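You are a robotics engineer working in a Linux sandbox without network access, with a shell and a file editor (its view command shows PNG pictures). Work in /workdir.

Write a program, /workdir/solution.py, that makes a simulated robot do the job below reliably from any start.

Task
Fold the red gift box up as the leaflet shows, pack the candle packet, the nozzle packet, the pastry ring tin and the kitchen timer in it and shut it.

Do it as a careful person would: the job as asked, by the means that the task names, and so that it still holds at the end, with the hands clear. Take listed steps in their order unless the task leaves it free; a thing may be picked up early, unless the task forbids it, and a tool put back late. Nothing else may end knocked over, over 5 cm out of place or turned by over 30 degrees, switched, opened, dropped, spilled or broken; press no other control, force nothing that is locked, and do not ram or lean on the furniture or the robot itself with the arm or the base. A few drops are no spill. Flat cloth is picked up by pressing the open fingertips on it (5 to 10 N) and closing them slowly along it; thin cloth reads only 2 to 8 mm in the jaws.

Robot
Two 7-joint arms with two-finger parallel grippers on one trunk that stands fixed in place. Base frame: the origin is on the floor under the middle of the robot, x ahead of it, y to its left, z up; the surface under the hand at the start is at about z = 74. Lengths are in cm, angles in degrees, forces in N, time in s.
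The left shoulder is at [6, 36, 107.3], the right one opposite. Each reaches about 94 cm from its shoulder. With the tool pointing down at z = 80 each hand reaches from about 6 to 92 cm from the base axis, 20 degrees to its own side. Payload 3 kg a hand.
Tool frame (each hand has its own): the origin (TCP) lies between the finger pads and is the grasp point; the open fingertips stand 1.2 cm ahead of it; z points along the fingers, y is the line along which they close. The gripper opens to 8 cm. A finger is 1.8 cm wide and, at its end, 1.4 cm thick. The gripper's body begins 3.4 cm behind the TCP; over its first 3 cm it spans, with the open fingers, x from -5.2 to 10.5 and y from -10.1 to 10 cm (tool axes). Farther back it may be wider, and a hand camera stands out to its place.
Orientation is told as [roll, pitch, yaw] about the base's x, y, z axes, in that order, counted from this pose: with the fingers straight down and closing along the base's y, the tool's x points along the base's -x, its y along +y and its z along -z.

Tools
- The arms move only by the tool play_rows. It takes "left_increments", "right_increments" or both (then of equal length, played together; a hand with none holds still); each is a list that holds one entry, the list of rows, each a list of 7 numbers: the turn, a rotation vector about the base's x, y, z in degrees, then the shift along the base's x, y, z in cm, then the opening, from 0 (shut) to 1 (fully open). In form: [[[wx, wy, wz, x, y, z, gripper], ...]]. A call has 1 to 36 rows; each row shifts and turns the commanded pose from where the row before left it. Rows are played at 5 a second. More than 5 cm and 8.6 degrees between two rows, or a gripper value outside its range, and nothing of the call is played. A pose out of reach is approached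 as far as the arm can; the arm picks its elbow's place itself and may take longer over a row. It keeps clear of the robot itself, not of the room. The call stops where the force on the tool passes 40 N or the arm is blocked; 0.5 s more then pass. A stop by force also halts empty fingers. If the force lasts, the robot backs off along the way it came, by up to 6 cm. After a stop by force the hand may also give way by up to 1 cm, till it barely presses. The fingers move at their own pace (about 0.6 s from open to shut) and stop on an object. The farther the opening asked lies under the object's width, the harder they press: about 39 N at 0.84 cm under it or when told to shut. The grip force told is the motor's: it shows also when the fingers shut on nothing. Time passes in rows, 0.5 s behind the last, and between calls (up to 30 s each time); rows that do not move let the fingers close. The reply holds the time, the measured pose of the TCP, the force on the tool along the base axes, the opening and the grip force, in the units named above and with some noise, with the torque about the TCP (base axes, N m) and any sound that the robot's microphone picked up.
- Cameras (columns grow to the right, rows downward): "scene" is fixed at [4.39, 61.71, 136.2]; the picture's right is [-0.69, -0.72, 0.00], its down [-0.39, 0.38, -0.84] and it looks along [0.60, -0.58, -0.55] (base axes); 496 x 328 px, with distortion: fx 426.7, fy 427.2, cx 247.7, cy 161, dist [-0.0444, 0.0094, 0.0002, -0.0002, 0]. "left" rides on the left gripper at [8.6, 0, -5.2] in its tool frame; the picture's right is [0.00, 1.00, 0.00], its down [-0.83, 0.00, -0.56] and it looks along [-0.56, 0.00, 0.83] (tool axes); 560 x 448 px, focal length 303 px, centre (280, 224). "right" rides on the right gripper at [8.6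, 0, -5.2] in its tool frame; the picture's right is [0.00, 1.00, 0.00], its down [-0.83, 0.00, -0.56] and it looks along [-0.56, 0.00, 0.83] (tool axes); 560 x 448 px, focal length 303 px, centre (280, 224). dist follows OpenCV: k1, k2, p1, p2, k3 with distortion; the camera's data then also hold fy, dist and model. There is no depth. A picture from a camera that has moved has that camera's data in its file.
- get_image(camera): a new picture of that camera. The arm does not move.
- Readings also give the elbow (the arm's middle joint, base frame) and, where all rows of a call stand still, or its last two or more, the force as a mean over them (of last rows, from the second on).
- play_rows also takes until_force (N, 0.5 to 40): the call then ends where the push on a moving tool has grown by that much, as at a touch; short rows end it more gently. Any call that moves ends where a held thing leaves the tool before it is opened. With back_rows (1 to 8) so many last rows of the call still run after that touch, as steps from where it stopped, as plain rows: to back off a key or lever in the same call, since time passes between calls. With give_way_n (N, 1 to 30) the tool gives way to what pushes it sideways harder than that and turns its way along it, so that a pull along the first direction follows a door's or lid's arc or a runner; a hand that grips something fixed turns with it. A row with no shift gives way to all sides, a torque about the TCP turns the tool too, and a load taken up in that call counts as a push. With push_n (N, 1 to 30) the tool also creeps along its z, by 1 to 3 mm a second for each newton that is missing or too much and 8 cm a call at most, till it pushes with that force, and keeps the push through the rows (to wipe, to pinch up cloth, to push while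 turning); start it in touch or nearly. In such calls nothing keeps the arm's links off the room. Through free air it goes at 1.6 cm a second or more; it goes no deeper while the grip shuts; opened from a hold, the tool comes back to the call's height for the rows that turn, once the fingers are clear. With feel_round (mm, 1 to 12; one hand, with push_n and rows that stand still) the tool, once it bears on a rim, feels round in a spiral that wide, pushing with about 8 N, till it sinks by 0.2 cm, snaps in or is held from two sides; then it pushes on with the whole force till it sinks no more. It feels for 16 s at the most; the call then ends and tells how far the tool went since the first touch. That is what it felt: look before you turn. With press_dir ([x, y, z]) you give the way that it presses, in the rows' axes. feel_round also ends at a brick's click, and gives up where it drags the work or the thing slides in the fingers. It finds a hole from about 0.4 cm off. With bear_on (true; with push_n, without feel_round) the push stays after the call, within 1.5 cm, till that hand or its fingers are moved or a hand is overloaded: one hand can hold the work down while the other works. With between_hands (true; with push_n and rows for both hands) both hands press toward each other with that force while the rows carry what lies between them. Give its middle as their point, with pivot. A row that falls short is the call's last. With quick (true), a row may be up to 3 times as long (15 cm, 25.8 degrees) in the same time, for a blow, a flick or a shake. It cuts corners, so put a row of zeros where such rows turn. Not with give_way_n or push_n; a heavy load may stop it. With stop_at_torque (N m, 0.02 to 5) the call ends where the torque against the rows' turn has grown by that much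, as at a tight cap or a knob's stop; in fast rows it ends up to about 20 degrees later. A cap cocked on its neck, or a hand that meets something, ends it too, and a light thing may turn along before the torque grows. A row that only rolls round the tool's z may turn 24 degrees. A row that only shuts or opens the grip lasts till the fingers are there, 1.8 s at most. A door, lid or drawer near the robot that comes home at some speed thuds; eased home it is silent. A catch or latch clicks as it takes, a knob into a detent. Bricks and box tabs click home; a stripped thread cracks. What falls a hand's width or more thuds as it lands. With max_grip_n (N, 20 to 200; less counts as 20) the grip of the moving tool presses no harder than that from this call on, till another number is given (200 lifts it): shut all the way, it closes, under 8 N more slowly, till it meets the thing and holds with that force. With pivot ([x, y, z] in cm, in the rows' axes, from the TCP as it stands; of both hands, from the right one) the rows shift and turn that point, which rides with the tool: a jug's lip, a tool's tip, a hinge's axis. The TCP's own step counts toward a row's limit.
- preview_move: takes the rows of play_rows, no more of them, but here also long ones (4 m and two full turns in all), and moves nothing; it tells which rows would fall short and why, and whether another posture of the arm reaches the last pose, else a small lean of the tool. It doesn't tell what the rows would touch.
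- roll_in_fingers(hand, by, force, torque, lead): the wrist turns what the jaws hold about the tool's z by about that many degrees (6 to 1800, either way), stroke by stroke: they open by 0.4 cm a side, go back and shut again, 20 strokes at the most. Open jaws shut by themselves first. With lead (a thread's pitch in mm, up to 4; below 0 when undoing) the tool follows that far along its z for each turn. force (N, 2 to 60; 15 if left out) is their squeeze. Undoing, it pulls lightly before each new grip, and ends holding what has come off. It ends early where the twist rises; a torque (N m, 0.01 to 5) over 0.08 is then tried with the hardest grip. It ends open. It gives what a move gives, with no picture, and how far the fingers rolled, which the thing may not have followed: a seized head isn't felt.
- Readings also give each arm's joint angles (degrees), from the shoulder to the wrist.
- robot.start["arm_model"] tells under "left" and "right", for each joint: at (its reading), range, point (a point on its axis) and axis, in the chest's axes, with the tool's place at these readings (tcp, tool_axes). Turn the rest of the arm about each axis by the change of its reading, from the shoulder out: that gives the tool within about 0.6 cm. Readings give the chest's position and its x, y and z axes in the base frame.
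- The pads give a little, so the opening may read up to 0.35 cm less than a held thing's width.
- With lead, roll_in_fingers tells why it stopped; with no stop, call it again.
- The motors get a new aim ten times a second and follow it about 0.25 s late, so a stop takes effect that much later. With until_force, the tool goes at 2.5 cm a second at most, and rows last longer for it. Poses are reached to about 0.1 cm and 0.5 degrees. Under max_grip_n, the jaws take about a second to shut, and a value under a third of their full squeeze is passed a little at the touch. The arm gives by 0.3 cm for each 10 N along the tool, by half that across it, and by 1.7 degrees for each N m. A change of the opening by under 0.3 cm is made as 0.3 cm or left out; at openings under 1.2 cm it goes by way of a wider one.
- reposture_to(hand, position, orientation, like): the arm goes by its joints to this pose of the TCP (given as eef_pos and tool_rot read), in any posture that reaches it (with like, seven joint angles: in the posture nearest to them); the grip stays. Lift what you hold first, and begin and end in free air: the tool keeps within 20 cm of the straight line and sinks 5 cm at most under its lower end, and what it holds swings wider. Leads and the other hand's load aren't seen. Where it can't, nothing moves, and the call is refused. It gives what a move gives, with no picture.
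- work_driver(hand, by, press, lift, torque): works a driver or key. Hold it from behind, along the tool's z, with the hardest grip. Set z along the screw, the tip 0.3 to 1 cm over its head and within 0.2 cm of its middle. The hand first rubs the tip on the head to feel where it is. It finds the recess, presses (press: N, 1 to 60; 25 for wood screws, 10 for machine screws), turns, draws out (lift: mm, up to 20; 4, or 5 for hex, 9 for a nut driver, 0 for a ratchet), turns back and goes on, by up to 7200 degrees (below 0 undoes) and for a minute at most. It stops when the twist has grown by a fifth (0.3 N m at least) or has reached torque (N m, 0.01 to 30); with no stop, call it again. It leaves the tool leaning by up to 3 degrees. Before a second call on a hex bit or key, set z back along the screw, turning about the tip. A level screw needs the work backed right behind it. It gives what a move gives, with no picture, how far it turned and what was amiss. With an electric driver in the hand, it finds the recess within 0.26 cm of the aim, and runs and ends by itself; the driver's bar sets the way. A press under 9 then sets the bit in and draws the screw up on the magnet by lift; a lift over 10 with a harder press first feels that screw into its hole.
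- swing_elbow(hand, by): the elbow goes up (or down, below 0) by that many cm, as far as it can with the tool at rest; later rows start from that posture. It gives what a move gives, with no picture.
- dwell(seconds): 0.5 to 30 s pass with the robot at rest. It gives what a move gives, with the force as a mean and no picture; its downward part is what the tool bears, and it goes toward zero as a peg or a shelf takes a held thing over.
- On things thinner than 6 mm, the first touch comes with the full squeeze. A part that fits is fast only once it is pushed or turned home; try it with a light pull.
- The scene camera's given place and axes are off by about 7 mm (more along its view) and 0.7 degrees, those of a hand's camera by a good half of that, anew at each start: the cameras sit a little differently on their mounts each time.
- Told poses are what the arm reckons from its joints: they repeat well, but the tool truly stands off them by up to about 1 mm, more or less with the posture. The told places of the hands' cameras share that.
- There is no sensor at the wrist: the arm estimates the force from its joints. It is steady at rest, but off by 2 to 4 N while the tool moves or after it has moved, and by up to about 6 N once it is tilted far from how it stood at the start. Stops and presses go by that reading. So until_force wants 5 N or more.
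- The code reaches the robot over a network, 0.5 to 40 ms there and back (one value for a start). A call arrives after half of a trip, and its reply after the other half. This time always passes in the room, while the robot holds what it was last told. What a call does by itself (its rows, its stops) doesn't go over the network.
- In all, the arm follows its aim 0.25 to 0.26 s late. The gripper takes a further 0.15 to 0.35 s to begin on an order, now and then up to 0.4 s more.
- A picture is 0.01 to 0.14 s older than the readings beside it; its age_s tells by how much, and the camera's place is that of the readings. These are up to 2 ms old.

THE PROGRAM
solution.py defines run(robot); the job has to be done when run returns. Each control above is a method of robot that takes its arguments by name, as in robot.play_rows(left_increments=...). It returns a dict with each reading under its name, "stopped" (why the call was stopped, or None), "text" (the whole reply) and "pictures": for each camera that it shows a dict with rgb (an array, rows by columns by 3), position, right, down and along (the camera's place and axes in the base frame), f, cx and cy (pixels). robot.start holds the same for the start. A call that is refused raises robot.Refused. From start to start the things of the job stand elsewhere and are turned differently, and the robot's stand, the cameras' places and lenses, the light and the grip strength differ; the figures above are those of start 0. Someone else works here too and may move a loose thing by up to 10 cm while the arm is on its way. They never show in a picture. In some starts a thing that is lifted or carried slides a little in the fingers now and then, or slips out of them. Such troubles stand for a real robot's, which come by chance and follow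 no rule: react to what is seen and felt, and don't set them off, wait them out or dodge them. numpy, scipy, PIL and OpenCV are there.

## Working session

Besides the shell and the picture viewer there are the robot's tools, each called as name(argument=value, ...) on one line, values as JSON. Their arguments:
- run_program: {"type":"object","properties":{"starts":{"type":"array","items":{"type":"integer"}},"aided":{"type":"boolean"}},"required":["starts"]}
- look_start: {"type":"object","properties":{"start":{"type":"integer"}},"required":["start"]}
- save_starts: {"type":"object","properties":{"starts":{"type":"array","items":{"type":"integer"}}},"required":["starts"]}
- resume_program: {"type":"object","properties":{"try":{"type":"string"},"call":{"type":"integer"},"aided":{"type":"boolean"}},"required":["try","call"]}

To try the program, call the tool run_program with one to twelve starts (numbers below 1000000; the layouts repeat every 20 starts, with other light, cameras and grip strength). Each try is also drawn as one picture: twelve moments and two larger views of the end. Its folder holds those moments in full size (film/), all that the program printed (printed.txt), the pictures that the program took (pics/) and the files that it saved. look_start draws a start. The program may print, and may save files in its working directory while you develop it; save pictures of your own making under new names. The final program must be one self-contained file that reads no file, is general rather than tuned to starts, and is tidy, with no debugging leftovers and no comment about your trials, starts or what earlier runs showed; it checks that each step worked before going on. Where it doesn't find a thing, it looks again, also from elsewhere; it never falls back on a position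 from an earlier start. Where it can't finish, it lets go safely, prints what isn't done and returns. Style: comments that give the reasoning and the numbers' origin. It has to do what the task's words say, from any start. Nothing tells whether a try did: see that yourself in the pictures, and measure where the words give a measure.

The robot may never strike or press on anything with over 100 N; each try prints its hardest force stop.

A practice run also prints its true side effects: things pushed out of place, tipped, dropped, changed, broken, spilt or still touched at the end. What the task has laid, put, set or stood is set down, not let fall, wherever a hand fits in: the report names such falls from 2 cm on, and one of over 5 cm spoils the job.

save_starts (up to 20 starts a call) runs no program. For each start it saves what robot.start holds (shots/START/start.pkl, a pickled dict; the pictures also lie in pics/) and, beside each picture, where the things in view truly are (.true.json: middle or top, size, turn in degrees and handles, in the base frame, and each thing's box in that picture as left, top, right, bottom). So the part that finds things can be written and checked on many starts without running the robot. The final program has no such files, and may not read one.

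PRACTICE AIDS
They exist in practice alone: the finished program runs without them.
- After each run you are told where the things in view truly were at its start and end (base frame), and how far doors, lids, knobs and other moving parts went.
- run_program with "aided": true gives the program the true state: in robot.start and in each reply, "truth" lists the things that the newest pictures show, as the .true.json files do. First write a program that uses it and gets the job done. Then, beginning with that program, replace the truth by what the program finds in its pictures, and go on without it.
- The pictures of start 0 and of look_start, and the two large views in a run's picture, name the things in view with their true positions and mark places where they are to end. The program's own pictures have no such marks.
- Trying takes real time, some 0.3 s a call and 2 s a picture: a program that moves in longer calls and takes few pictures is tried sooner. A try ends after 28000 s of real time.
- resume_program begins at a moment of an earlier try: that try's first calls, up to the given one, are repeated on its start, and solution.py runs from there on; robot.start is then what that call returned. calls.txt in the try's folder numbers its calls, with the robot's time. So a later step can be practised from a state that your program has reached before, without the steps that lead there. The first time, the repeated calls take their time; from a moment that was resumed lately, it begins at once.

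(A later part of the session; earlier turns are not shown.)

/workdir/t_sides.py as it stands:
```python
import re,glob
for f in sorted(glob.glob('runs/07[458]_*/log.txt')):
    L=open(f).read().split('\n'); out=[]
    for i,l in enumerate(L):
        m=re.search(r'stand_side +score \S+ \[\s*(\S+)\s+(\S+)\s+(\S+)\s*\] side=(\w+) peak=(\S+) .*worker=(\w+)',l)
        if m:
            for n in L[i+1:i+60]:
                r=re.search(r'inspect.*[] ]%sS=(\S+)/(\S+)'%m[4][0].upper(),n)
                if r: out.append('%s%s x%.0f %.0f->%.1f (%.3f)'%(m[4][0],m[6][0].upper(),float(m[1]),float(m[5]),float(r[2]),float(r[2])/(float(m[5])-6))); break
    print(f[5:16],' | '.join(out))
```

run_program(starts=[38,39,29,40,42,51,54,57,53,56], aided=true)

```text
start 38: the program ran to its end; ended at 1369 s after 747 calls; force stops 0; side effects: none; picture: runs/079_start38/film.png
truly, at the start (base frame, cm): red gift box middle [43.2, -17.0, 74.1], turned 180.0 degrees; candle packet middle [42.2, 15.9, 75.4], turned 1.0 degrees; red gift box inside top [43.2, -17.1, 74.3], turned 180.0 degrees; nozzle packet middle [56.1, 8.9, 75.4], turned 6.0 degrees; pastry ring tin middle [42.6, 8.1, 75.4], turned -87.0 degrees; kitchen timer middle [55.6, 16.6, 75.4], turned -87.0 degrees; white goods tray middle [49.4, 12.5, 74.6], turned -87.0 degrees; red gift box left side middle [53.3, -17.1, 74.1], turned to -0.0 degrees (shut 90.0, open 0.0); red gift box left front ear middle [53.4, -6.3, 74.1], turned to -0.0 degrees (shut 90.0, open 0.0); red gift box front wall middle [43.3, -6.3, 74.1], turned to -0.0 degrees (shut 90.0, open 0.0); red gift box wall top middle [43.3, -3.6, 74.1], turned to -0.0 degrees (shut 90.0, open 0.0); red gift box inner wall middle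 [43.3, -0.8, 74.1], turned to 0.0 degrees (shut 90.0, open 0.0); blue t-shirt middle [71.5, 39.9, 76.8], its own corners (two of the hem, then the upper outer ends) [[65.2, 41.7, 74.2], [68.1, 33.0, 74.2], [71.1, 30.3, 74.1], [67.1, 48.1, 74.1]], the middle of its top edge [81.5, 37.8, 74.2], 20% lying open; red gift box left back ear middle [53.2, -27.6, 74.1], turned to 0.0 degrees (shut 90.0, open 0.0); red gift box leaflet middle [77.0, -9.8, 87.3], turned -95.0 degrees; red gift box back wall middle [43.1, -27.6, 74.1], turned to -0.0 degrees (shut 90.0, open 0.0)
truly, at the end (base frame, cm): red gift box wall top middle [53.1, -18.3, 79.1], turned to 85.8 degrees (shut 90.0, open 0.0); red gift box front wall middle [53.1, -18.0, 76.6], turned to 89.4 degrees (shut 90.0, open 0.0); red gift box inner wall middle [53.0, -18.7, 76.7], turned to 93.3 degrees (shut 90.0, open 0.0); red gift box lid flap middle [52.8, -19.1, 76.7], turned to 85.9 degrees (shut 90.0, open 0.0); red gift box lid middle [50.9, -26.6, 78.9], turned to 93.9 degrees (shut 90.0, open 0.0); red gift box left back ear middle [53.8, -34.8, 76.6], turned to 89.4 degrees (shut 90.0, open 0.0); red gift box left lid wing middle [57.8, -28.2, 77.0], turned to 93.1 degrees (shut 90.0, open 0.0); red gift box leaflet middle [77.0, -9.8, 87.3], turned -95.0 degrees; red gift box left side middle [58.5, -27.9, 76.6], turned to 89.5 degrees (shut 90.0, open 0.0); red gift box right lid wing middle [44.1, -24.5, 77.0], turned to 94.3 degrees (shut 90.0, open 0.0); red gift box back wall middle [48.9, -33.9, 76.6], turned to 87.5 degrees (shut 90.0, open 0.0); red gift box right side middle [43.7, -24.0, 76.6], turned to 90.1 degrees (shut 90.0, open 0.0); white goods tray middle [49.4, 12.5, 74.6],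 turned -87.0 degrees
truly, parts that move: red gift box left side turns from 90 (shut) to 0 (open) degrees: -0 at the start, -0 to 146.6 on the way, 89.5 at the end; red gift box left front ear turns from 90 (shut) to 0 (open) degrees: -0 at the start, -8.1 to 136.9 on the way, 89.6 at the end; red gift box front wall turns from 90 (shut) to 0 (open) degrees: -0 at the start, -0 to 91.5 on the way, 89.4 at the end; red gift box wall top turns from 90 (shut) to 0 (open) degrees: -0 at the start, -0 to 98 on the way, 85.8 at the end; red gift box inner wall turns from 90 (shut) to 0 (open) degrees: 0 at the start, -1.5 to 105.5 on the way, 93.3 at the end; red gift box left back ear turns from 90 (shut) to 0 (open) degrees: 0 at the start, -23.7 to 145.4 on the way, 89.4 at the end; red gift box back wall turns from 90 (shut) to 0 (open) degrees: -0 at the start, -0.2 to 90.5 on the way, 87.5 at the end; red gift box lid turns from 90 (shut) to 0 (open) degrees: 0 at the start, -1.8 to 93.9 on the way, 93.9 at the end
== #747 END keep 0.54 clicks 2

start 39: the program ran to its end; ended at 1274 s after 690 calls; force stops 0; side effects: none; picture: runs/079_start39/film.png
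truly, at the start (base frame, cm): red gift box middle [53.6, -20.8, 74.1], turned -160.0 degrees; candle packet middle [48.5, 9.7, 75.4], turned 93.0 degrees; red gift box inside top [53.6, -21.0, 74.3], turned -160.0 degrees; nozzle packet middle [55.2, 23.8, 75.4], turned 98.0 degrees; pastry ring tin middle [56.2, 10.3, 75.4], turned 5.0 degrees; kitchen timer middle [47.4, 23.1, 75.4], turned 5.0 degrees; red gift box left side middle [63.1, -17.4, 74.1], turned to -0.0 degrees (shut 90.0, open 0.0); red gift box left front ear middle [59.4, -7.3, 74.1], turned to -0.0 degrees (shut 90.0, open 0.0); white goods tray middle [51.7, 17.0, 74.6], turned 5.0 degrees; red gift box front wall middle [50.0, -10.8, 74.1], turned to -0.0 degrees (shut 90.0, open 0.0); red gift box left back ear middle [66.7, -27.3, 74.1], turned to 0.0 degrees (shut 90.0, open 0.0); red gift box wall top middle [49.0, -8.2, 74.1], turned to -0.0 degrees (shut 90.0, open 0.0); red gift box leaflet middle [84.8, -21.6, 87.3], turned -85.0 degrees; red gift box inner wall middle [48.1, -5.6, 74.1], turned to 0.0 degrees (shut 90.0, open 0.0); red gift box back wall middle [57.2, -30.8, 74.1], turned to -0.0 degrees (shut 90.0, open 0.0); red gift box right side middle [44.1, -24.3, 74.1], turned to -0.0 degrees (shut 90.0, open 0.0)
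truly, at the end (base frame, cm): red gift box wall top middle [59.1, -18.1, 79.1], turned to 85.8 degrees (shut 90.0, open 0.0); red gift box front wall middle [59.1, -17.7, 76.6], turned to 89.4 degrees (shut 90.0, open 0.0); red gift box inner wall middle [59.1, -18.5, 76.7], turned to 93.4 degrees (shut 90.0, open 0.0); red gift box lid flap middle [59.1, -18.9, 76.5], turned to 85.4 degrees (shut 90.0, open 0.0); red gift box lid middle [59.1, -26.6, 78.8], turned to 94.3 degrees (shut 90.0, open 0.0); red gift box right back ear middle [54.2, -33.8, 76.6], turned to 89.4 degrees (shut 90.0, open 0.0); red gift box right lid wing middle [52.0, -26.4, 76.9], turned to 93.1 degrees (shut 90.0, open 0.0); red gift box right side middle [51.4, -25.9, 76.6], turned to 90.1 degrees (shut 90.0, open 0.0); red gift box left lid wing middle [66.2, -26.4, 76.9], turned to 93.2 degrees (shut 90.0, open 0.0); red gift box left side middle [66.8, -25.9, 76.6], turned to 89.6 degrees (shut 90.0, open 0.0); red gift box back wall middle [59.1, -34.2, 76.6], turned to 87.6 degrees (shut 90.0, open 0.0); red gift box leaflet middle [84.8, -21.6, 87.3], turned -85.0 degrees; white goods tray middle [51.7, 17.0, 74.6], turned 5.0 degrees
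truly, parts that move: red gift box left side turns from 90 (shut) to 0 (open) degrees: -0 at the start, -0 to 149.6 on the way, 89.6 at the end; red gift box left front ear turns from 90 (shut) to 0 (open) degrees: -0 at the start, -31.5 to 138.4 on the way, 89.6 at the end; red gift box front wall turns from 90 (shut) to 0 (open) degrees: -0 at the start, -0 to 90.7 on the way, 89.4 at the end; red gift box left back ear turns from 90 (shut) to 0 (open) degrees: 0 at the start, -32 to 145.2 on the way, 89.4 at the end; red gift box wall top turns from 90 (shut) to 0 (open) degrees: -0 at the start, -0 to 97.4 on the way, 85.8 at the end; red gift box inner wall turns from 90 (shut) to 0 (open) degrees: 0 at the start, -1.4 to 106 on the way, 93.4 at the end; red gift box back wall turns from 90 (shut) to 0 (open) degrees: -0 at the start, -0 to 90.5 on the way, 87.6 at the end; red gift box right side turns from 90 (shut) to 0 (open) degrees: -0 at the start, -0 to 147.1 on the way, 90.1 at the end
== #690 END keep 0.55 clicks 2

start 29: the program ran to its end; ended at 1316 s after 749 calls; force stops 0; side effects: none; picture: runs/079_start29/film.png
truly, at the start (base frame, cm): red gift box middle [51.3, -20.3, 74.1], turned 175.0 degrees; candle packet middle [52.9, 28.6, 75.4], turned -85.0 degrees; red gift box inside top [51.3, -20.5, 74.3], turned 175.0 degrees; nozzle packet middle [46.8, 14.3, 75.4], turned -80.0 degrees; pastry ring tin middle [45.2, 27.7, 75.4], turned -173.0 degrees; kitchen timer middle [54.5, 15.2, 75.4], turned -173.0 degrees; red gift box left side middle [61.4, -21.2, 74.1], turned to -0.0 degrees (shut 90.0, open 0.0); red gift box front wall middle [52.2, -9.7, 74.1], turned to -0.0 degrees (shut 90.0, open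 0.0); red gift box left front ear middle [62.3, -10.5, 74.1], turned to -0.0 degrees (shut 90.0, open 0.0); red gift box wall top middle [52.5, -6.9, 74.1], turned to -0.0 degrees (shut 90.0, open 0.0); red gift box inner wall middle [52.7, -4.2, 74.1], turned to 0.0 degrees (shut 90.0, open 0.0); red gift box back wall middle [50.4, -30.9, 74.1], turned to -0.0 degrees (shut 90.0, open 0.0); red gift box right side middle [41.2, -19.4, 74.1], turned to -0.0 degrees (shut 90.0, open 0.0); red gift box left back ear middle [60.5, -31.7, 74.1], turned to 0.0 degrees (shut 90.0, open 0.0); red gift box right front ear middle [42.2, -8.7, 74.1], turned to -0.0 degrees (shut 90.0, open 0.0); white goods tray middle [50.0, 21.2, 74.6], turned -173.0 degrees
truly, at the end (base frame, cm): red gift box middle [58.3, -17.4, 74.1], turned 165.0 degrees; red gift box wall top middle [60.4, -9.8, 79.1], turned to 86.0 degrees (shut 90.0, open 0.0); red gift box front wall middle [60.5, -9.5, 76.6], turned to 89.4 degrees (shut 90.0, open 0.0); red gift box lid flap middle [60.2, -10.7, 76.8], turned to 86.3 degrees (shut 90.0, open 0.0); red gift box inner wall middle [60.3, -10.2, 76.7], turned to 93.1 degrees (shut 90.0, open 0.0); red gift box lid middle [58.1, -18.1, 78.9], turned to 93.4 degrees (shut 90.0, open 0.0); red gift box right back ear middle [51.5, -23.7, 76.6], turned to 89.4 degrees (shut 90.0, open 0.0); red gift box right lid wing middle [51.3, -16.0, 77.0], turned to 92.5 degrees (shut 90.0, open 0.0); red gift box left lid wing middle [65.1, -19.7, 77.0], turned to 91.4 degrees (shut 90.0, open 0.0); red gift box right side middle [50.9, -15.4, 76.6], turned to 89.8 degrees (shut 90.0, open 0.0); red gift box left side middle [65.7, -19.4, 76.6], turned to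 89.4 degrees (shut 90.0, open 0.0); red gift box back wall middle [56.2, -25.4, 76.6], turned to 87.5 degrees (shut 90.0, open 0.0); red gift box leaflet middle [87.2, -13.3, 87.3], turned -92.0 degrees; white goods tray middle [50.0, 21.2, 74.6], turned -173.0 degrees
truly, parts that move: red gift box left side turns from 90 (shut) to 0 (open) degrees: -0 at the start, -0 to 146.8 on the way, 89.4 at the end; red gift box front wall turns from 90 (shut) to 0 (open) degrees: -0 at the start, -0 to 91.1 on the way, 89.4 at the end; red gift box left front ear turns from 90 (shut) to 0 (open) degrees: -0 at the start, -23.9 to 137.3 on the way, 89.6 at the end; red gift box wall top turns from 90 (shut) to 0 (open) degrees: -0 at the start, -0.1 to 97.4 on the way, 86 at the end; red gift box inner wall turns from 90 (shut) to 0 (open) degrees: 0 at the start, -1.4 to 104.6 on the way, 93.1 at the end; red gift box back wall turns from 90 (shut) to 0 (open) degrees: -0 at the start, -0.1 to 90.5 on the way, 87.5 at the end; red gift box right side turns from 90 (shut) to 0 (open) degrees: -0 at the start, -0 to 146.6 on the way, 89.8 at the end; red gift box left back ear turns from 90 (shut) to 0 (open) degrees: 0 at the start, -24.3 to 144.4 on the way, 89.4 at the end
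packing the nozzle packet: the fingers do not get round the nozzle packet
== #749 END keep 0.56 clicks 2

start 40: the program ran to its end; ended at 1320 s after 741 calls; force stops 0; side effects: none; picture: runs/079_start40/film.png
truly, at the start (base frame, cm): red gift box middle [69.5, -14.2, 74.1], turned 180.0 degrees; candle packet middle [67.6, 27.9, 75.4], turned -132.0 degrees; red gift box inside top [69.5, -14.3, 74.3], turned 180.0 degrees; nozzle packet middle [53.0, 22.6, 75.4], turned -127.0 degrees; pastry ring tin middle [61.6, 32.9, 75.4], turned 140.0 degrees; kitchen timer middle [58.9, 17.6, 75.4], turned 140.0 degrees; red gift box right side middle [59.4, -14.1, 74.1], turned to -0.0 degrees (shut 90.0, open 0.0); red gift box right front ear middle [59.4, -3.4, 74.1], turned to -0.0 degrees (shut 90.0, open 0.0); red gift box front wall middle [69.5, -3.5, 74.1], turned to -0.0 degrees (shut 90.0, open 0.0); red gift box right back ear middle [59.4, -24.7, 74.1], turned to 0.0 degrees (shut 90.0, open 0.0); red gift box wall top middle [69.5, -0.7, 74.1], turned to -0.0 degrees (shut 90.0, open 0.0); white goods tray middle [60.2, 25.0, 74.6], turned 140.0 degrees; red gift box inner wall middle [69.5, 2.0, 74.1], turned to 0.0 degrees (shut 90.0, open 0.0); red gift box back wall middle [69.5, -24.8, 74.1], turned to -0.0 degrees (shut 90.0, open 0.0); red gift box left side middle [79.6, -14.2, 74.1], turned to -0.0 degrees (shut 90.0, open 0.0); red gift box left front ear middle [79.6, -3.4, 74.1], turned to -0.0 degrees (shut 90.0, open 0.0)
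truly, at the end (base frame, cm): red gift box wall top middle [65.9, -5.8, 79.1], turned to 85.8 degrees (shut 90.0, open 0.0); red gift box front wall middle [65.9, -5.4, 76.6], turned to 89.4 degrees (shut 90.0, open 0.0); red gift box inner wall middle [65.9, -6.2, 76.7], turned to 93.4 degrees (shut 90.0, open 0.0); red gift box lid middle [65.9, -14.3, 78.7], turned to 94.9 degrees (shut 90.0, open 0.0); red gift box right back ear middle [61.0, -21.5, 76.6], turned to 89.4 degrees (shut 90.0, open 0.0); red gift box right lid wing middle [58.8, -14.1, 76.8], turned to 94.5 degrees (shut 90.0, open 0.0); red gift box right side middle [58.2, -13.6, 76.6], turned to 90.0 degrees (shut 90.0, open 0.0); red gift box left side middle [73.5, -13.6, 76.6], turned to 89.7 degrees (shut 90.0, open 0.0); red gift box back wall middle [65.9, -21.9, 76.6], turned to 87.6 degrees (shut 90.0, open 0.0); red gift box leaflet middle [94.1, -15.4, 87.3], turned -88.0 degrees; white goods tray middle [60.2, 25.0, 74.6], turned 140.0 degrees
truly, parts that move: red gift box right side turns from 90 (shut) to 0 (open) degrees: -0 at the start, -0 to 148 on the way, 90 at the end; red gift box right front ear turns from 90 (shut) to 0 (open) degrees: -0 at the start, -27.5 to 141.4 on the way, 89.6 at the end; red gift box front wall turns from 90 (shut) to 0 (open) degrees: -0 at the start, -0.1 to 91.3 on the way, 89.4 at the end; red gift box right back ear turns from 90 (shut) to 0 (open) degrees: 0 at the start, -27.8 to 155.9 on the way, 89.4 at the end; red gift box wall top turns from 90 (shut) to 0 (open) degrees: -0 at the start, -0.2 to 98 on the way, 85.8 at the end; red gift box inner wall turns from 90 (shut) to 0 (open) degrees: 0 at the start, -1.5 to 102.1 on the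 way, 93.4 at the end; red gift box back wall turns from 90 (shut) to 0 (open) degrees: -0 at the start, -0.2 to 90.5 on the way, 87.6 at the end; red gift box left side turns from 90 (shut) to 0 (open) degrees: -0 at the start, -0 to 145.9 on the way, 89.7 at the end
packing the pastry ring tin: stopped in row 8 (left hand): the held thing left the tool; the commanded pose is now the measured one
== #741 END keep 0.54 clicks 2

start 42: the program ran to its end; ended at 1208 s after 692 calls; force stops 0; side effects: none; picture: runs/079_start42/film.png
truly, at the start (base frame, cm): red gift box middle [60.6, -11.3, 74.1], turned 165.0 degrees; candle packet middle [60.0, 25.1, 75.4], turned -13.0 degrees; red gift box inside top [60.6, -11.4, 74.3], turned 165.0 degrees; nozzle packet middle [71.7, 14.8, 75.4], turned -8.0 degrees; pastry ring tin middle [58.4, 17.4, 75.4], turned -101.0 degrees; kitchen timer middle [73.2, 22.5, 75.4], turned -101.0 degrees; red gift box leaflet middle [85.8, -20.0, 87.3], turned -98.0 degrees; red gift box left side middle [70.4, -13.8, 74.1], turned to -0.0 degrees (shut 90.0, open 0.0); red gift box left back ear middle [67.7, -24.1, 74.1], turned to 0.0 degrees (shut 90.0, open 0.0); red gift box back wall middle [57.9, -21.5, 74.1], turned to -0.0 degrees (shut 90.0, open 0.0); red gift box left front ear middle [73.2, -3.5, 74.1], turned to -0.0 degrees (shut 90.0, open 0.0); red gift box left lid wing middle [64.0, -33.9, 74.1], turned to 0.0 degrees (shut 90.0, open 0.0); red gift box front wall middle [63.4, -1.0, 74.1], turned to -0.0 degrees (shut 90.0, open 0.0); red gift box lid middle [55.3, -31.3, 74.1], turned to 0.0 degrees (shut 90.0, open 0.0); red gift box right side middle [50.9, -8.7, 74.1],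 turned to -0.0 degrees (shut 90.0, open 0.0); red gift box right back ear middle [48.2, -18.9, 74.1], turned to 0.0 degrees (shut 90.0, open 0.0)
truly, at the end (base frame, cm): red gift box wall top middle [57.1, -10.3, 79.1], turned to 86.7 degrees (shut 90.0, open 0.0); red gift box front wall middle [57.2, -10.0, 76.6], turned to 89.4 degrees (shut 90.0, open 0.0); red gift box inner wall middle [57.0, -10.6, 76.7], turned to 92.5 degrees (shut 90.0, open 0.0); red gift box lid flap middle [56.9, -11.1, 76.7], turned to 85.8 degrees (shut 90.0, open 0.0); red gift box lid middle [54.9, -18.5, 78.9], turned to 93.9 degrees (shut 90.0, open 0.0); red gift box right back ear middle [48.3, -24.2, 76.6], turned to 89.4 degrees (shut 90.0, open 0.0); red gift box right lid wing middle [48.1, -16.4, 77.0], turned to 93.2 degrees (shut 90.0, open 0.0); red gift box right side middle [47.7, -15.9, 76.6], turned to 89.9 degrees (shut 90.0, open 0.0); red gift box left lid wing middle [61.8, -20.1, 77.0], turned to 92.8 degrees (shut 90.0, open 0.0); red gift box left side middle [62.5, -19.9, 76.6], turned to 89.5 degrees (shut 90.0, open 0.0); red gift box back wall middle [52.9, -25.8, 76.6], turned to 87.5 degrees (shut 90.0, open 0.0); red gift box leaflet middle [85.8, -20.0, 87.3], turned -98.0 degrees
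truly, parts that move: red gift box left side turns from 90 (shut) to 0 (open) degrees: -0 at the start, -0 to 147.7 on the way, 89.5 at the end; red gift box left back ear turns from 90 (shut) to 0 (open) degrees: 0 at the start, -26.9 to 145.3 on the way, 89.4 at the end; red gift box back wall turns from 90 (shut) to 0 (open) degrees: -0 at the start, -0 to 90.5 on the way, 87.5 at the end; red gift box left front ear turns from 90 (shut) to 0 (open) degrees: -0 at the start, -10 to 135.7 on the way, 89.6 at the end; red gift box left lid wing turns from 90 (shut) to 0 (open) degrees: 0 at the start, 0 to 159.8 on the way, 92.8 at the end; red gift box front wall turns from 90 (shut) to 0 (open) degrees: -0 at the start, -0 to 90.7 on the way, 89.4 at the end; red gift box lid turns from 90 (shut) to 0 (open) degrees: 0 at the start, -3.4 to 93.9 on the way, 93.9 at the end; red gift box right side turns from 90 (shut) to 0 (open) degrees: -0 at the start, -0 to 148.1 on the way, 89.9 at the end
packing the pastry ring tin: stopped in row 5 (left hand): the held thing left the tool; the commanded pose is now the measured one
== #692 END keep 0.55 clicks 2

start 51: the program ran to its end; ended at 1395 s after 826 calls; force stops 0; side effects: none; picture: runs/079_start51/film.png
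truly, at the start (base frame, cm): red gift box middle [55.1, -35.5, 74.1], turned -169.0 degrees; candle packet middle [45.0, -3.0, 75.4], turned 68.0 degrees; red gift box inside top [55.2, -35.7, 74.3], turned -169.0 degrees; nozzle packet middle [56.9, 7.0, 75.4], turned 73.0 degrees; pastry ring tin middle [52.3, -5.7, 75.4], turned -20.0 degrees; kitchen timer middle [49.6, 9.7, 75.4], turned -20.0 degrees; white goods tray middle [50.9, 2.2, 74.6], turned -20.0 degrees; red gift box back wall middle [57.1, -45.9, 74.1], turned to -0.0 degrees (shut 90.0, open 0.0); red gift box right back ear middle [47.1, -47.7, 74.1], turned to 0.0 degrees (shut 90.0, open 0.0); red gift box right side middle [45.2, -37.3, 74.1], turned to -0.0 degrees (shut 90.0, open 0.0); red gift box lid middle [58.9, -55.9, 74.1], turned to 0.0 degrees (shut 90.0, open 0.0); red gift box left back ear middle [67.0, -44.0, 74.1], turned to 0.0 degrees (shut 90.0, open 0.0); red gift box right lid wing middle [50.0, -57.8, 74.1], turned to 0.0 degrees (shut 90.0, open 0.0); red gift box left side middle [65.1, -33.6, 74.1], turned to -0.0 degrees (shut 90.0, open 0.0); red gift box left lid wing middle [67.9, -54.5, 74.1], turned to 0.0 degrees (shut 90.0, open 0.0); red gift box front wall middle [53.2, -25.0, 74.1], turned to -0.0 degrees (shut 90.0, open 0.0)
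truly, at the end (base frame, cm): red gift box middle [45.8, -25.0, 74.1], turned -180.0 degrees; candle packet middle [45.0, -3.0, 75.4], turned 68.0 degrees; red gift box inside top [45.8, -25.2, 74.3], turned -180.0 degrees; nozzle packet middle [56.9, 7.0, 75.4], turned 73.0 degrees; pastry ring tin middle [49.2, -30.4, 75.3], turned -24.0 degrees; kitchen timer middle [49.6, 9.7, 75.4], turned -20.0 degrees; red gift box lid flap middle [46.0, -50.2, 87.3], turned to 52.1 degrees (shut 90.0, open 0.0); red gift box wall top middle [45.8, -17.2, 79.1], turned to 87.0 degrees (shut 90.0, open 0.0); red gift box right lid wing middle [38.8, -42.9, 82.9], turned to 92.2 degrees (shut 90.0, open 0.0); red gift box right side middle [38.2, -25.1, 76.6], turned to 89.7 degrees (shut 90.0, open 0.0); red gift box left lid wing middle [53.0, -42.8, 82.9], turned to 93.6 degrees (shut 90.0, open 0.0); red gift box inner wall middle [45.8, -17.6, 76.7], turned to 92.1 degrees (shut 90.0, open 0.0); red gift box right back ear middle [41.0, -33.1, 76.6], turned to 85.2 degrees (shut 90.0, open 0.0); red gift box front wall middle [45.8, -16.8, 76.6], turned to 89.4 degrees (shut 90.0, open 0.0); red gift box lid middle [46.0, -43.6, 81.1], turned to -1.3 degrees (shut 90.0, open 0.0); red gift box left side middle [53.5, -25.0, 76.6], turned to 89.0 degrees (shut 90.0, open 0.0)
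truly, parts that move: red gift box back wall turns from 90 (shut) to 0 (open) degrees: -0 at the start, -0.2 to 90.3 on the way, 34.6 at the end; red gift box right back ear turns from 90 (shut) to 0 (open) degrees: 0 at the start, -28.1 to 147.7 on the way, 85.2 at the end; red gift box right side turns from 90 (shut) to 0 (open) degrees: -0 at the start, -0 to 148.4 on the way, 89.7 at the end; red gift box lid turns from 90 (shut) to 0 (open) degrees: 0 at the start, -2.5 to 1.6 on the way, -1.3 at the end; red gift box left back ear turns from 90 (shut) to 0 (open) degrees: 0 at the start, -29.7 to 144.3 on the way, 84.1 at the end; red gift box right lid wing turns from 90 (shut) to 0 (open) degrees: 0 at the start, -0.2 to 157.7 on the way, 92.2 at the end; red gift box left side turns from 90 (shut) to 0 (open) degrees: -0 at the start, -0 to 148.9 on the way, 89 at the end; red gift box left lid wing turns from 90 (shut) to 0 (open) degrees: 0 at the start, -0.5 to 160.1 on the way, 93.6 at the end
packing the pastry ring tin: the fingers do not get round the pastry ring tin
packing the pastry ring tin: the fingers do not get round the pastry ring tin
packing the pastry ring tin: the fingers do not get round the pastry ring tin
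packing the pastry ring tin: the fingers do not get round the pastry ring tin
packing the pastry ring tin: the fingers do not get round the pastry ring tin
packing the pastry ring tin: the fingers do not get round the pastry ring tin
packing the pastry ring tin: the fingers do not get round the pastry ring tin
packing the pastry ring tin: the fingers do not get round the pastry ring tin
FAILED could not pack the pastry ring tin

start 54: the program ran to its end; ended at 1348 s after 769 calls; force stops 0; side effects: none; picture: runs/079_start54/film.png
truly, at the start (base frame, cm): red gift box middle [49.8, -23.8, 74.1], turned -158.0 degrees; candle packet middle [56.8, 3.4, 75.4], turned 169.0 degrees; red gift box inside top [49.8, -24.0, 74.3], turned -158.0 degrees; nozzle packet middle [44.7, 13.3, 75.4], turned 174.0 degrees; pastry ring tin middle [58.0, 11.1, 75.4], turned 81.0 degrees; kitchen timer middle [43.4, 5.6, 75.4], turned 81.0 degrees; white goods tray middle [50.5, 8.3, 74.6], turned 81.0 degrees; red gift box leaflet middle [81.0, -18.8, 87.3], turned -79.0 degrees; red gift box left back ear middle [63.1, -29.8, 74.1], turned to 0.0 degrees (shut 90.0, open 0.0); red gift box left side middle [59.1, -20.0, 74.1], turned to -0.0 degrees (shut 90.0, open 0.0); red gift box back wall middle [53.8, -33.7, 74.1], turned to -0.0 degrees (shut 90.0, open 0.0); red gift box inner wall middle [43.7, -8.8, 74.1], turned to 0.0 degrees (shut 90.0, open 0.0); red gift box left front ear middle [55.1, -10.0, 74.1], turned to -0.0 degrees (shut 90.0, open 0.0); red gift box left lid wing middle [66.1, -39.9, 74.1], turned to 0.0 degrees (shut 90.0, open 0.0); red gift box lid middle [57.6, -43.0, 74.1], turned to 0.0 degrees (shut 90.0, open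 0.0); red gift box wall top middle [44.7, -11.4, 74.1], turned to -0.0 degrees (shut 90.0, open 0.0)
truly, at the end (base frame, cm): red gift box wall top middle [52.1, -22.4, 79.1], turned to 87.4 degrees (shut 90.0, open 0.0); red gift box front wall middle [52.2, -22.1, 76.6], turned to 89.4 degrees (shut 90.0, open 0.0); red gift box inner wall middle [52.0, -22.8, 76.7], turned to 91.7 degrees (shut 90.0, open 0.0); red gift box lid flap middle [51.9, -23.2, 76.7], turned to 85.9 degrees (shut 90.0, open 0.0); red gift box lid middle [49.9, -30.7, 78.9], turned to 93.8 degrees (shut 90.0, open 0.0); red gift box left back ear middle [52.8, -38.8, 76.6], turned to 89.4 degrees (shut 90.0, open 0.0); red gift box left lid wing middle [56.9, -32.3, 77.0], turned to 90.9 degrees (shut 90.0, open 0.0); red gift box left side middle [57.5, -32.0, 76.6], turned to 89.4 degrees (shut 90.0, open 0.0); red gift box right lid wing middle [43.0, -28.6, 77.0], turned to 90.6 degrees (shut 90.0, open 0.0); red gift box right side middle [42.7, -28.0, 76.6], turned to 90.0 degrees (shut 90.0, open 0.0); red gift box back wall middle [47.9, -38.0, 76.6], turned to 87.5 degrees (shut 90.0, open 0.0); red gift box leaflet middle [81.1, -18.8, 87.3], turned -79.0 degrees; white goods tray middle [50.5, 8.4, 74.6], turned 80.0 degrees
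truly, parts that move: red gift box left back ear turns from 90 (shut) to 0 (open) degrees: 0 at the start, -49.2 to 144.3 on the way, 89.4 at the end; red gift box left side turns from 90 (shut) to 0 (open) degrees: -0 at the start, -0 to 154.5 on the way, 89.4 at the end; red gift box back wall turns from 90 (shut) to 0 (open) degrees: -0 at the start, -0 to 90.5 on the way, 87.5 at the end; red gift box inner wall turns from 90 (shut) to 0 (open) degrees: 0 at the start, 0 to 106.4 on the way, 91.7 at the end; red gift box left front ear turns from 90 (shut) to 0 (open) degrees: -0 at the start, -48.8 to 137.4 on the way, 89.6 at the end; red gift box left lid wing turns from 90 (shut) to 0 (open) degrees: 0 at the start, 0 to 156.8 on the way, 90.9 at the end; red gift box lid turns from 90 (shut) to 0 (open) degrees: 0 at the start, -1.9 to 93.8 on the way, 93.8 at the end; red gift box wall top turns from 90 (shut) to 0 (open) degrees: -0 at the start, -0 to 97.7 on the way, 87.4 at the end
lift_side broken off: something lies beside the card
packing the kitchen timer: stopped in row 10 (left hand): the held thing left the tool; the commanded pose is now the measured one
== #769 END keep 0.56 clicks 2

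start 57: the program ran to its end; ended at 1514 s after 885 calls; force stops 0; side effects: none; picture: runs/079_start57/film.png
truly, at the start (base frame, cm): red gift box middle [52.0, -30.2, 74.1], turned 166.0 degrees; candle packet middle [50.9, 6.9, 75.4], turned -2.0 degrees; red gift box inside top [52.0, -30.4, 74.3], turned 166.0 degrees; nozzle packet middle [64.4, -0.9, 75.4], turned 3.0 degrees; pastry ring tin middle [50.9, -0.9, 75.4], turned -90.0 degrees; kitchen timer middle [64.4, 6.9, 75.4], turned -90.0 degrees; red gift box right back ear middle [39.6, -37.9, 74.1], turned to 0.0 degrees (shut 90.0, open 0.0); red gift box right side middle [42.2, -27.7, 74.1], turned to -0.0 degrees (shut 90.0, open 0.0); red gift box back wall middle [49.4, -40.5, 74.1], turned to -0.0 degrees (shut 90.0, open 0.0); red gift box right lid wing middle [38.0, -48.3, 74.1], turned to 0.0 degrees (shut 90.0, open 0.0); red gift box right front ear middle [44.9, -17.3, 74.1], turned to -0.0 degrees (shut 90.0, open 0.0); red gift box lid middle [46.8, -50.3, 74.1], turned to -0.0 degrees (shut 90.0, open 0.0); red gift box front wall middle [54.7, -19.9, 74.1], turned to -0.0 degrees (shut 90.0, open 0.0); red gift box left back ear middle [59.1, -43.0, 74.1], turned to 0.0 degrees (shut 90.0, open 0.0); red gift box left side middle [61.8, -32.7, 74.1], turned to -0.0 degrees (shut 90.0, open 0.0); red gift box wall top middle [55.4, -17.2, 74.1], turned to -0.0 degrees (shut 90.0, open 0.0)
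truly, at the end (base frame, cm): red gift box wall top middle [57.2, -26.4, 79.1], turned to 85.3 degrees (shut 90.0, open 0.0); red gift box front wall middle [57.3, -26.1, 76.6], turned to 89.4 degrees (shut 90.0, open 0.0); red gift box inner wall middle [57.1, -26.8, 76.7], turned to 93.9 degrees (shut 90.0, open 0.0); red gift box lid flap middle [57.0, -27.2, 76.6], turned to 85.6 degrees (shut 90.0, open 0.0); red gift box lid middle [55.0, -34.7, 78.8], turned to 94.1 degrees (shut 90.0, open 0.0); red gift box left back ear middle [57.9, -42.9, 76.6], turned to 89.5 degrees (shut 90.0, open 0.0); red gift box left lid wing middle [61.9, -36.3, 76.9], turned to 92.0 degrees (shut 90.0, open 0.0); red gift box leaflet middle [82.5, -35.9, 87.3], turned -89.0 degrees; red gift box left side middle [62.6, -36.0, 76.6], turned to 89.5 degrees (shut 90.0, open 0.0); red gift box right lid wing middle [48.1, -32.6, 76.9], turned to 90.7 degrees (shut 90.0, open 0.0); red gift box back wall middle [53.0, -42.0, 76.6], turned to 87.5 degrees (shut 90.0, open 0.0); red gift box right side middle [47.8, -32.0, 76.6], turned to 90.1 degrees (shut 90.0, open 0.0); white goods tray middle [57.9, 3.1, 74.6], turned -90.0 degrees
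truly, parts that move: red gift box right back ear turns from 90 (shut) to 0 (open) degrees: 0 at the start, -30.8 to 146.7 on the way, 89.4 at the end; red gift box right side turns from 90 (shut) to 0 (open) degrees: -0 at the start, -0 to 149.2 on the way, 90.1 at the end; red gift box back wall turns from 90 (shut) to 0 (open) degrees: -0 at the start, -0.4 to 90.5 on the way, 87.5 at the end; red gift box right lid wing turns from 90 (shut) to 0 (open) degrees: 0 at the start, -0.3 to 156.4 on the way, 90.7 at the end; red gift box right front ear turns from 90 (shut) to 0 (open) degrees: -0 at the start, -30.2 to 138.5 on the way, 89.6 at the end; red gift box lid turns from 90 (shut) to 0 (open) degrees: -0 at the start, -3.8 to 94.1 on the way, 94.1 at the end; red gift box front wall turns from 90 (shut) to 0 (open) degrees: -0 at the start, -0 to 90.8 on the way, 89.4 at the end; red gift box left back ear turns from 90 (shut) to 0 (open) degrees: 0 at the start, -32.2 to 142.8 on the way, 89.5 at the end
packing the pastry ring tin: stopped in row 5 (left hand): the held thing left the tool; the commanded pose is now the measured one
packing the nozzle packet: there is no free way for the left arm
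== #885 END keep 0.56 clicks 2

start 53: the program ran to its end; ended at 1266 s after 709 calls; force stops 0; side effects: none; picture: runs/079_start53/film.png
truly, at the start (base frame, cm): red gift box middle [57.9, -27.3, 74.1], turned -149.0 degrees; candle packet middle [58.3, 8.1, 75.4], turned -21.0 degrees; red gift box inside top [58.0, -27.4, 74.3], turned -149.0 degrees; nozzle packet middle [68.5, -3.7, 75.4], turned -16.0 degrees; pastry ring tin middle [55.7, 0.8, 75.4], turned -109.0 degrees; kitchen timer middle [71.0, 3.7, 75.4], turned -109.0 degrees; white goods tray middle [63.6, 2.2, 74.6], turned -109.0 degrees; red gift box back wall middle [63.4, -36.4, 74.1], turned to -0.0 degrees (shut 90.0, open 0.0); red gift box right back ear middle [54.8, -41.6, 74.1], turned to 0.0 degrees (shut 90.0, open 0.0); red gift box right side middle [49.3, -32.5, 74.1], turned to -0.0 degrees (shut 90.0, open 0.0); red gift box lid middle [68.7, -45.0, 74.1], turned to 0.0 degrees (shut 90.0, open 0.0); red gift box left back ear middle [72.0, -31.1, 74.1], turned to 0.0 degrees (shut 90.0, open 0.0); red gift box right lid wing middle [61.1, -50.0, 74.1], turned to 0.0 degrees (shut 90.0, open 0.0); red gift box left front ear middle [61.0, -12.9, 74.1], turned to -0.0 degrees (shut 90.0, open 0.0); red gift box left side middle [66.6, -22.0, 74.1], turned to -0.0 degrees (shut 90.0, open 0.0); red gift box left lid wing middle [76.6, -40.6, 74.1], turned to 0.0 degrees (shut 90.0, open 0.0)
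truly, at the end (base frame, cm): red gift box wall top middle [57.0, -26.1, 79.1], turned to 84.7 degrees (shut 90.0, open 0.0); red gift box front wall middle [57.0, -25.7, 76.6], turned to 89.4 degrees (shut 90.0, open 0.0); red gift box lid flap middle [57.0, -26.9, 76.9], turned to 86.5 degrees (shut 90.0, open 0.0); red gift box inner wall middle [57.0, -26.5, 76.7], turned to 94.4 degrees (shut 90.0, open 0.0); red gift box lid middle [57.0, -34.6, 79.0], turned to 93.2 degrees (shut 90.0, open 0.0); red gift box right back ear middle [52.1, -41.7, 76.6], turned to 89.4 degrees (shut 90.0, open 0.0); red gift box right lid wing middle [49.8, -34.3, 77.1], turned to 91.2 degrees (shut 90.0, open 0.0); red gift box right side middle [49.3, -33.9, 76.6], turned to 89.8 degrees (shut 90.0, open 0.0); red gift box left lid wing middle [64.1, -34.4, 77.1], turned to 91.8 degrees (shut 90.0, open 0.0); red gift box left side middle [64.7, -34.0, 76.6], turned to 89.3 degrees (shut 90.0, open 0.0); red gift box back wall middle [57.0, -42.2, 76.6], turned to 87.5 degrees (shut 90.0, open 0.0); white goods tray middle [63.6, 2.2, 74.6], turned -109.0 degrees; red gift box leaflet middle [92.2, -36.2, 87.3], turned -88.0 degrees
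truly, parts that move: red gift box back wall turns from 90 (shut) to 0 (open) degrees: -0 at the start, -0.1 to 90.5 on the way, 87.5 at the end; red gift box right back ear turns from 90 (shut) to 0 (open) degrees: 0 at the start, -27.8 to 147.3 on the way, 89.4 at the end; red gift box right side turns from 90 (shut) to 0 (open) degrees: -0 at the start, -0 to 148.3 on the way, 89.8 at the end; red gift box lid turns from 90 (shut) to 0 (open) degrees: 0 at the start, -2.2 to 93.2 on the way, 93.2 at the end; red gift box left back ear turns from 90 (shut) to 0 (open) degrees: 0 at the start, -27.9 to 143.9 on the way, 89.4 at the end; red gift box right lid wing turns from 90 (shut) to 0 (open) degrees: 0 at the start, -0.2 to 156.9 on the way, 91.2 at the end; red gift box left front ear turns from 90 (shut) to 0 (open) degrees: -0 at the start, -27.8 to 134.1 on the way, 89.6 at the end; red gift box left side turns from 90 (shut) to 0 (open) degrees: -0 at the start, -0 to 148.4 on the way, 89.3 at the end
== #709 END keep 0.56 clicks 2

start 56: the program ran to its end; ended at 1230 s after 707 calls; force stops 0; side effects: none; picture: runs/079_start56/film.png
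truly, at the start (base frame, cm): red gift box middle [61.2, -16.7, 74.1], turned -179.0 degrees; candle packet middle [72.6, 13.1, 75.4], turned -178.0 degrees; red gift box inside top [61.2, -16.9, 74.3], turned -179.0 degrees; nozzle packet middle [58.6, 20.0, 75.4], turned -173.0 degrees; pastry ring tin middle [72.1, 20.9, 75.4], turned 94.0 degrees; kitchen timer middle [59.1, 12.2, 75.4], turned 94.0 degrees; red gift box right side middle [51.1, -16.9, 74.1], turned to -0.0 degrees (shut 90.0, open 0.0); red gift box right front ear middle [50.9, -6.1, 74.1], turned to -0.0 degrees (shut 90.0, open 0.0); red gift box right back ear middle [51.3, -27.4, 74.1], turned to 0.0 degrees (shut 90.0, open 0.0); red gift box front wall middle [61.0, -6.1, 74.1], turned to -0.0 degrees (shut 90.0, open 0.0); white goods tray middle [65.4, 16.4, 74.6], turned 94.0 degrees; red gift box back wall middle [61.3, -27.3, 74.1], turned to -0.0 degrees (shut 90.0, open 0.0); red gift box wall top middle [60.9, -3.3, 74.1], turned to -0.0 degrees (shut 90.0, open 0.0); red gift box inner wall middle [60.9, -0.5, 74.1], turned to 0.0 degrees (shut 90.0, open 0.0); red gift box left side middle [71.3, -16.5, 74.1], turned to -0.0 degrees (shut 90.0, open 0.0); red gift box left front ear middle [71.1, -5.8, 74.1], turned to -0.0 degrees (shut 90.0, open 0.0)
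truly, at the end (base frame, cm): red gift box wall top middle [62.0, -14.3, 79.1], turned to 85.9 degrees (shut 90.0, open 0.0); red gift box front wall middle [62.1, -14.0, 76.6], turned to 89.4 degrees (shut 90.0, open 0.0); red gift box inner wall middle [61.9, -14.7, 76.7], turned to 93.3 degrees (shut 90.0, open 0.0); red gift box lid flap middle [61.8, -15.1, 76.8], turned to 86.3 degrees (shut 90.0, open 0.0); red gift box lid middle [59.8, -22.6, 78.9], turned to 93.4 degrees (shut 90.0, open 0.0); red gift box right back ear middle [53.2, -28.2, 76.6], turned to 89.4 degrees (shut 90.0, open 0.0); red gift box right lid wing middle [53.0, -20.5, 77.0], turned to 90.8 degrees (shut 90.0, open 0.0); red gift box right side middle [52.6, -19.9, 76.6], turned to 90.1 degrees (shut 90.0, open 0.0); red gift box left side middle [67.4, -23.9, 76.6], turned to 89.4 degrees (shut 90.0, open 0.0); red gift box back wall middle [57.8, -29.9, 76.6], turned to 87.5 degrees (shut 90.0, open 0.0); white goods tray middle [65.2, 16.1, 74.6], turned 93.0 degrees; red gift box leaflet middle [90.4, -26.7, 87.3], turned -86.0 degrees
truly, parts that move: red gift box right side turns from 90 (shut) to 0 (open) degrees: -0 at the start, -0 to 146.6 on the way, 90.1 at the end; red gift box right front ear turns from 90 (shut) to 0 (open) degrees: -0 at the start, -8.2 to 139.1 on the way, 89.6 at the end; red gift box right back ear turns from 90 (shut) to 0 (open) degrees: 0 at the start, -23.7 to 148.1 on the way, 89.4 at the end; red gift box front wall turns from 90 (shut) to 0 (open) degrees: -0 at the start, -0.1 to 90.9 on the way, 89.4 at the end; red gift box back wall turns from 90 (shut) to 0 (open) degrees: -0 at the start, -0.4 to 90.5 on the way, 87.5 at the end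; red gift box wall top turns from 90 (shut) to 0 (open) degrees: -0 at the start, -0.1 to 97.6 on the way, 85.9 at the end; red gift box inner wall turns from 90 (shut) to 0 (open) degrees: 0 at the start, -1.5 to 108 on the way, 93.3 at the end; red gift box left side turns from 90 (shut) to 0 (open) degrees: -0 at the start, -0 to 149.5 on the way, 89.4 at the end
packing the nozzle packet: the fingers do not get round the nozzle packet
== #707 END keep 0.55 clicks 2
```

```bash
cd /workdir; awk '/pack the goods/{f=1} f' runs/079_start51/log.txt | cut -c1-160 | head -24; for s in 29 56 57; do echo "== $s"; grep -B5 -A4 "get round\|no free way" runs/079_start$s/log.txt | cut -c1-160; done; echo == 54; grep -B9 -A3 "something lies" runs/079_start54/log.txt | cut -c1-170; python t_sides.py | tail -10
```

```text
== #499 pack the goods
  #509 locate pastry miss 0.03 err [-0.02 -0.15  0.  ] yaw 0 tilt 0/0 at [ 8.39 20.46  1.4 ]
#509 t942 carry  score 4.0 [ 43.9 -26.3   0.1] name=pastry ring tin camera=-1 (5.3, np.True_)
  #530 locate pastry miss 0.03 err [0.15 0.16 0.1 ] yaw 0 tilt 0/0 at [ 3.84 -1.03  1.4 ]
  #530 pack q0.90 err [ 0.04  0.66 -0.16] fr=94.4/89.4 li=2.3/-1.0 fl=45.3/52.1
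#530 t979 push_back  score 4.0 [ 44.1 -25.6  -0.2] name=pastry ring tin end=-4.6 camera=-1 
  #546 locate pastry miss 0.03 err [0.1  0.19 0.1 ] yaw 0 tilt 0/0 at [ 3.67 -5.06  1.4 ]
  #546 pack q0.84 err [ 0.16  0.46 -0.22] fr=92.8/89.4 li=2.2/-1.2 fl=45.3/52.1
#546 t1008 carry  score 4.0 [ 44.3 -25.   -0.2] name=pastry ring tin camera=-1 (5.3, np.True_)
packing the pastry ring tin: the fingers do not get round the pastry ring tin
  #563 inspect q0.93 err [-0.08  0.02 -0.03] fr=93.6/89.4 li=2.1/-1.2 fl=45.2/52.1
  #579 locate pastry miss 0.04 err [ 0.15 -0.06  0.1 ] yaw 0 tilt 0/0 at [ 3.83 -5.47  1.4 ]
#579 t1052 carry  score 4.0 [ 44.1 -25.5  -0. ] name=pastry ring tin camera=-1 (5.3, np.True_)
packing the pastry ring tin: the fingers do not get round the pastry ring tin
  #599 inspect q0.93 err [-0.19 -0.01 -0.15] fr=93.5/89.4 li=2.1/-1.2 fl=45.3/52.1
  #615 locate pastry miss 0.04 err [ 0.2  -0.08  0.1 ] yaw 0 tilt 0/0 at [ 3.81 -5.45  1.4 ]
#615 t1100 carry  score 4.0 [ 44.4 -25.4  -0.2] name=pastry ring tin camera=-1 (5.3, np.True_)
packing the pastry ring tin: the fingers do not get round the pastry ring tin
  #635 inspect q0.92 err [-0.16 -0.01 -0.09] fr=93.3/89.4 li=2.2/-1.2 fl=45.1/52.1
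  #651 locate pastry miss 0.04 err [ 0.18 -0.07  0.1 ] yaw 0 tilt 0/0 at [ 3.75 -5.45  1.4 ]
#651 t1151 carry  score 4.0 [ 44.6 -25.4  -0.1] name=pastry ring tin camera=-1 (5.3, np.True_)
packing the pastry ring tin: the fingers do not get round the pastry ring tin
  #671 inspect q0.93 err [-0.15  0.01  0.12] fr=93.4/89.4 li=2.0/-1.3 fl=45.1/52.1
  #686 locate pastry miss 0.05 err [ 0.24 -0.06  0.1 ] yaw -0 tilt 0/0 at [ 3.68 -5.47  1.4 ]
== 29
#559 t1013 push_back  score 4.0 [ 58.  -18.2 -14.8] name=kitchen timer end=-4.47 camera=-1 
  #574 locate kitche miss 0.03 err [ 0.07 -0.01  0.  ] yaw -0 tilt 0/0 at [ 3.48 -4.52  1.4 ]
  #574 pack q0.80 err [ 0.09 -0.16  0.33] in=90.0/93.1
  #582 locate nozzle miss 0.04 err [ 0.09 -0.07  0.  ] yaw -0 tilt 0/0 at [-19.06  28.19   1.4 ]
#582 t1048 carry  score 4.0 [ 58.2 -17.9 -14.7] name=nozzle packet camera=-1 (4.4, np.True_)
packing the nozzle packet: the fingers do not get round the nozzle packet
  #598 inspect q0.94 err [ 0.17 -0.08  0.14] to=89.0/86.0 in=90.0/93.1
  #611 locate nozzle miss 0.05 err [ 0.14 -0.01  0.  ] yaw -0 tilt 0/0 at [-15.44  31.97   1.4 ]
#611 t1082 carry  score 4.0 [ 58.3 -17.8 -14.9] name=nozzle packet camera=-1 (4.4, np.True_)
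  #632 locate nozzle miss 0.06 err [ 0.07 -0.02  0.1 ] yaw 1 tilt 0/0 at [-3.14 -1.4   1.4 ]
== 56
#544 t969 push_back  score 4.0 [ 53.9 -14.2  -1. ] name=candle packet end=-5.15 camera=-1 
  #557 locate candle miss 0.10 err [-0.04 -0.11  0.1 ] yaw -0 tilt 0/0 at [-2.87 -5.23  1.4 ]
  #557 pack q0.86 err [-0.05 -0.12 -0.15] to=89.0/85.9 in=90.0/93.3
  #564 locate nozzle miss 0.05 err [-0.09 -0.07  0.  ] yaw -0 tilt 0/0 at [ 3.98 33.83  1.4 ]
#564 t999 carry  score 4.0 [ 53.9 -13.8  -1.1] name=nozzle packet camera=-1 (4.4, np.True_)
packing the nozzle packet: the fingers do not get round the nozzle packet
  #580 inspect q0.93 err [-0.1  -0.07 -0.12] to=89.0/85.9 in=90.0/93.3
  #594 locate pastry miss 0.03 err [-0.06 -0.06  0.  ] yaw -0 tilt 0/0 at [17.56 34.95  1.4 ]
#594 t1037 carry  score 4.0 [ 53.8 -13.8  -1.1] name=pastry ring tin camera=-1 (5.3, np.True_)
  #614 locate pastry miss 0.04 err [-0.03 -0.    0.1 ] yaw 0 tilt 0/0 at [-3.77  1.59  1.4 ]
== 57
  #608 locate nozzle miss 0.04 err [0.08 0.06 0.  ] yaw 0 tilt 0/0 at [15.08 22.23  1.4 ]
#608 t1067 carry  score 4.0 [ 49.  -22.8  -0.9] name=nozzle packet camera=-1 (4.4, np.True_)
  #633 locate nozzle miss 0.06 err [ 0.   -0.01  0.1 ] yaw -0 tilt 0/0 at [-3.11 -1.44  1.4 ]
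  #633 pack q0.91 err [0.1  0.2  0.14] to=89.0/85.3 in=90.0/93.9
#633 t1110 push_back  score 4.0 [ 49.1 -22.5  -0.9] name=nozzle packet end=-5.05 camera=1 
packing the nozzle packet: there is no free way for the left arm
  #646 inspect q0.92 err [ 0.01 -0.16  0.07] to=89.1/85.3 in=90.0/93.9
  #663 locate nozzle miss 0.06 err [0.02 0.03 0.1 ] yaw -0 tilt 0/0 at [-3.07 -1.36  1.4 ]
#663 t1146 carry  score 4.0 [ 49.  -22.9  -0.9] name=nozzle packet camera=-1 (4.4, np.True_)
  #692 locate nozzle miss 0.07 err [-0.04  0.07  0.1 ] yaw -0 tilt 0/0 at [-3.23 -1.32  1.4 ]
== 54
       NFE -16.0
       NBE -16.0
#93 t148 lift_side  score 3.3 [ 51.3 -23.8  17.8] side=far bite=0.5 v=2.5 lean=22 worker=left 
    #100 NS=88 FS=0 [51.4 -23.7 18.0]  R(2.69 -2.54 6.32|0 -1 -1|6.00 0)
    #101 NS=88 FS=0 [51.4 -23.7 18.0]  R(2.71 -2.49 1.54|3 0 -1|6.00 0)
    #102 NS=88 FS=0 [51.4 -23.7 18.0]  R(2.72 -2.58 0.67|-1 -3 -0|6.00 0)
    #103 NS=88 FS=0 [51.4 -23.7 18.0]  R(2.71 -2.58 0.62|-1 -3 24|6.00 0)
    #104 NS=88 FS=0 [51.4 -23.7 18.0] L(14.52 6.03 0.97|1 1 1|0.00 16) R(2.72 -2.57 0.62|-0 -3 24|6.00 0)
    #105 NS=88 FS=0 [51.4 -23.7 18.0] L(14.51 5.97 0.37|0 2 2|0.00 16) R(2.72 -2.57 0.62|-1 -3 24|6.00 0)
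lift_side broken off: something lies beside the card
   #111 LEAFLET [81.0, -18.8, 87.3] [81.1, -18.8, 87.3]
  #116 inspect q0.99 err [-0.06 -0.04 -0.11] FS=-0.8/0.0
#116 t182 lift_side  score 3.7 [ 50.8 -23.9  17.9] side=far bite=0.6 v=2.5 lean=22 worker=left 
075_start35 
075_start36 
078_start27 nR x51 131->73.8 (0.590) | nR x51 153->86.1 (0.584) | fR x51 155->85.1 (0.571)
078_start29 nL x51 131->75.6 (0.605) | nL x51 149->85.0 (0.592) | fR x51 153->83.3 (0.567) | fR x51 160->88.5 (0.574)
078_start31 nR x55 131->73.4 (0.587) | nR x56 154->86.0 (0.581) | fR x47 156->85.1 (0.566)
078_start37 nL x52 131->73.8 (0.590) | nR x55 153->85.7 (0.583) | fR x49 155->85.0 (0.571)
078_start38 nL x43 131->73.9 (0.591) | nL x43 153->85.6 (0.582) | fL x43 155->83.4 (0.558)
078_start39 nL x54 131->74.0 (0.592) | nL x54 153->85.6 (0.582) | fL x54 156->79.1 (0.528) | fR x52 166->89.8 (0.561)
078_start43 nL x59 131->73.8 (0.590) | nL x59 153->85.2 (0.580) | fR x55 156->84.6 (0.564)
078_start52 nL x59 131->73.7 (0.590) | nL x58 153->85.3 (0.579) | fR x58 156->84.4 (0.562)
```

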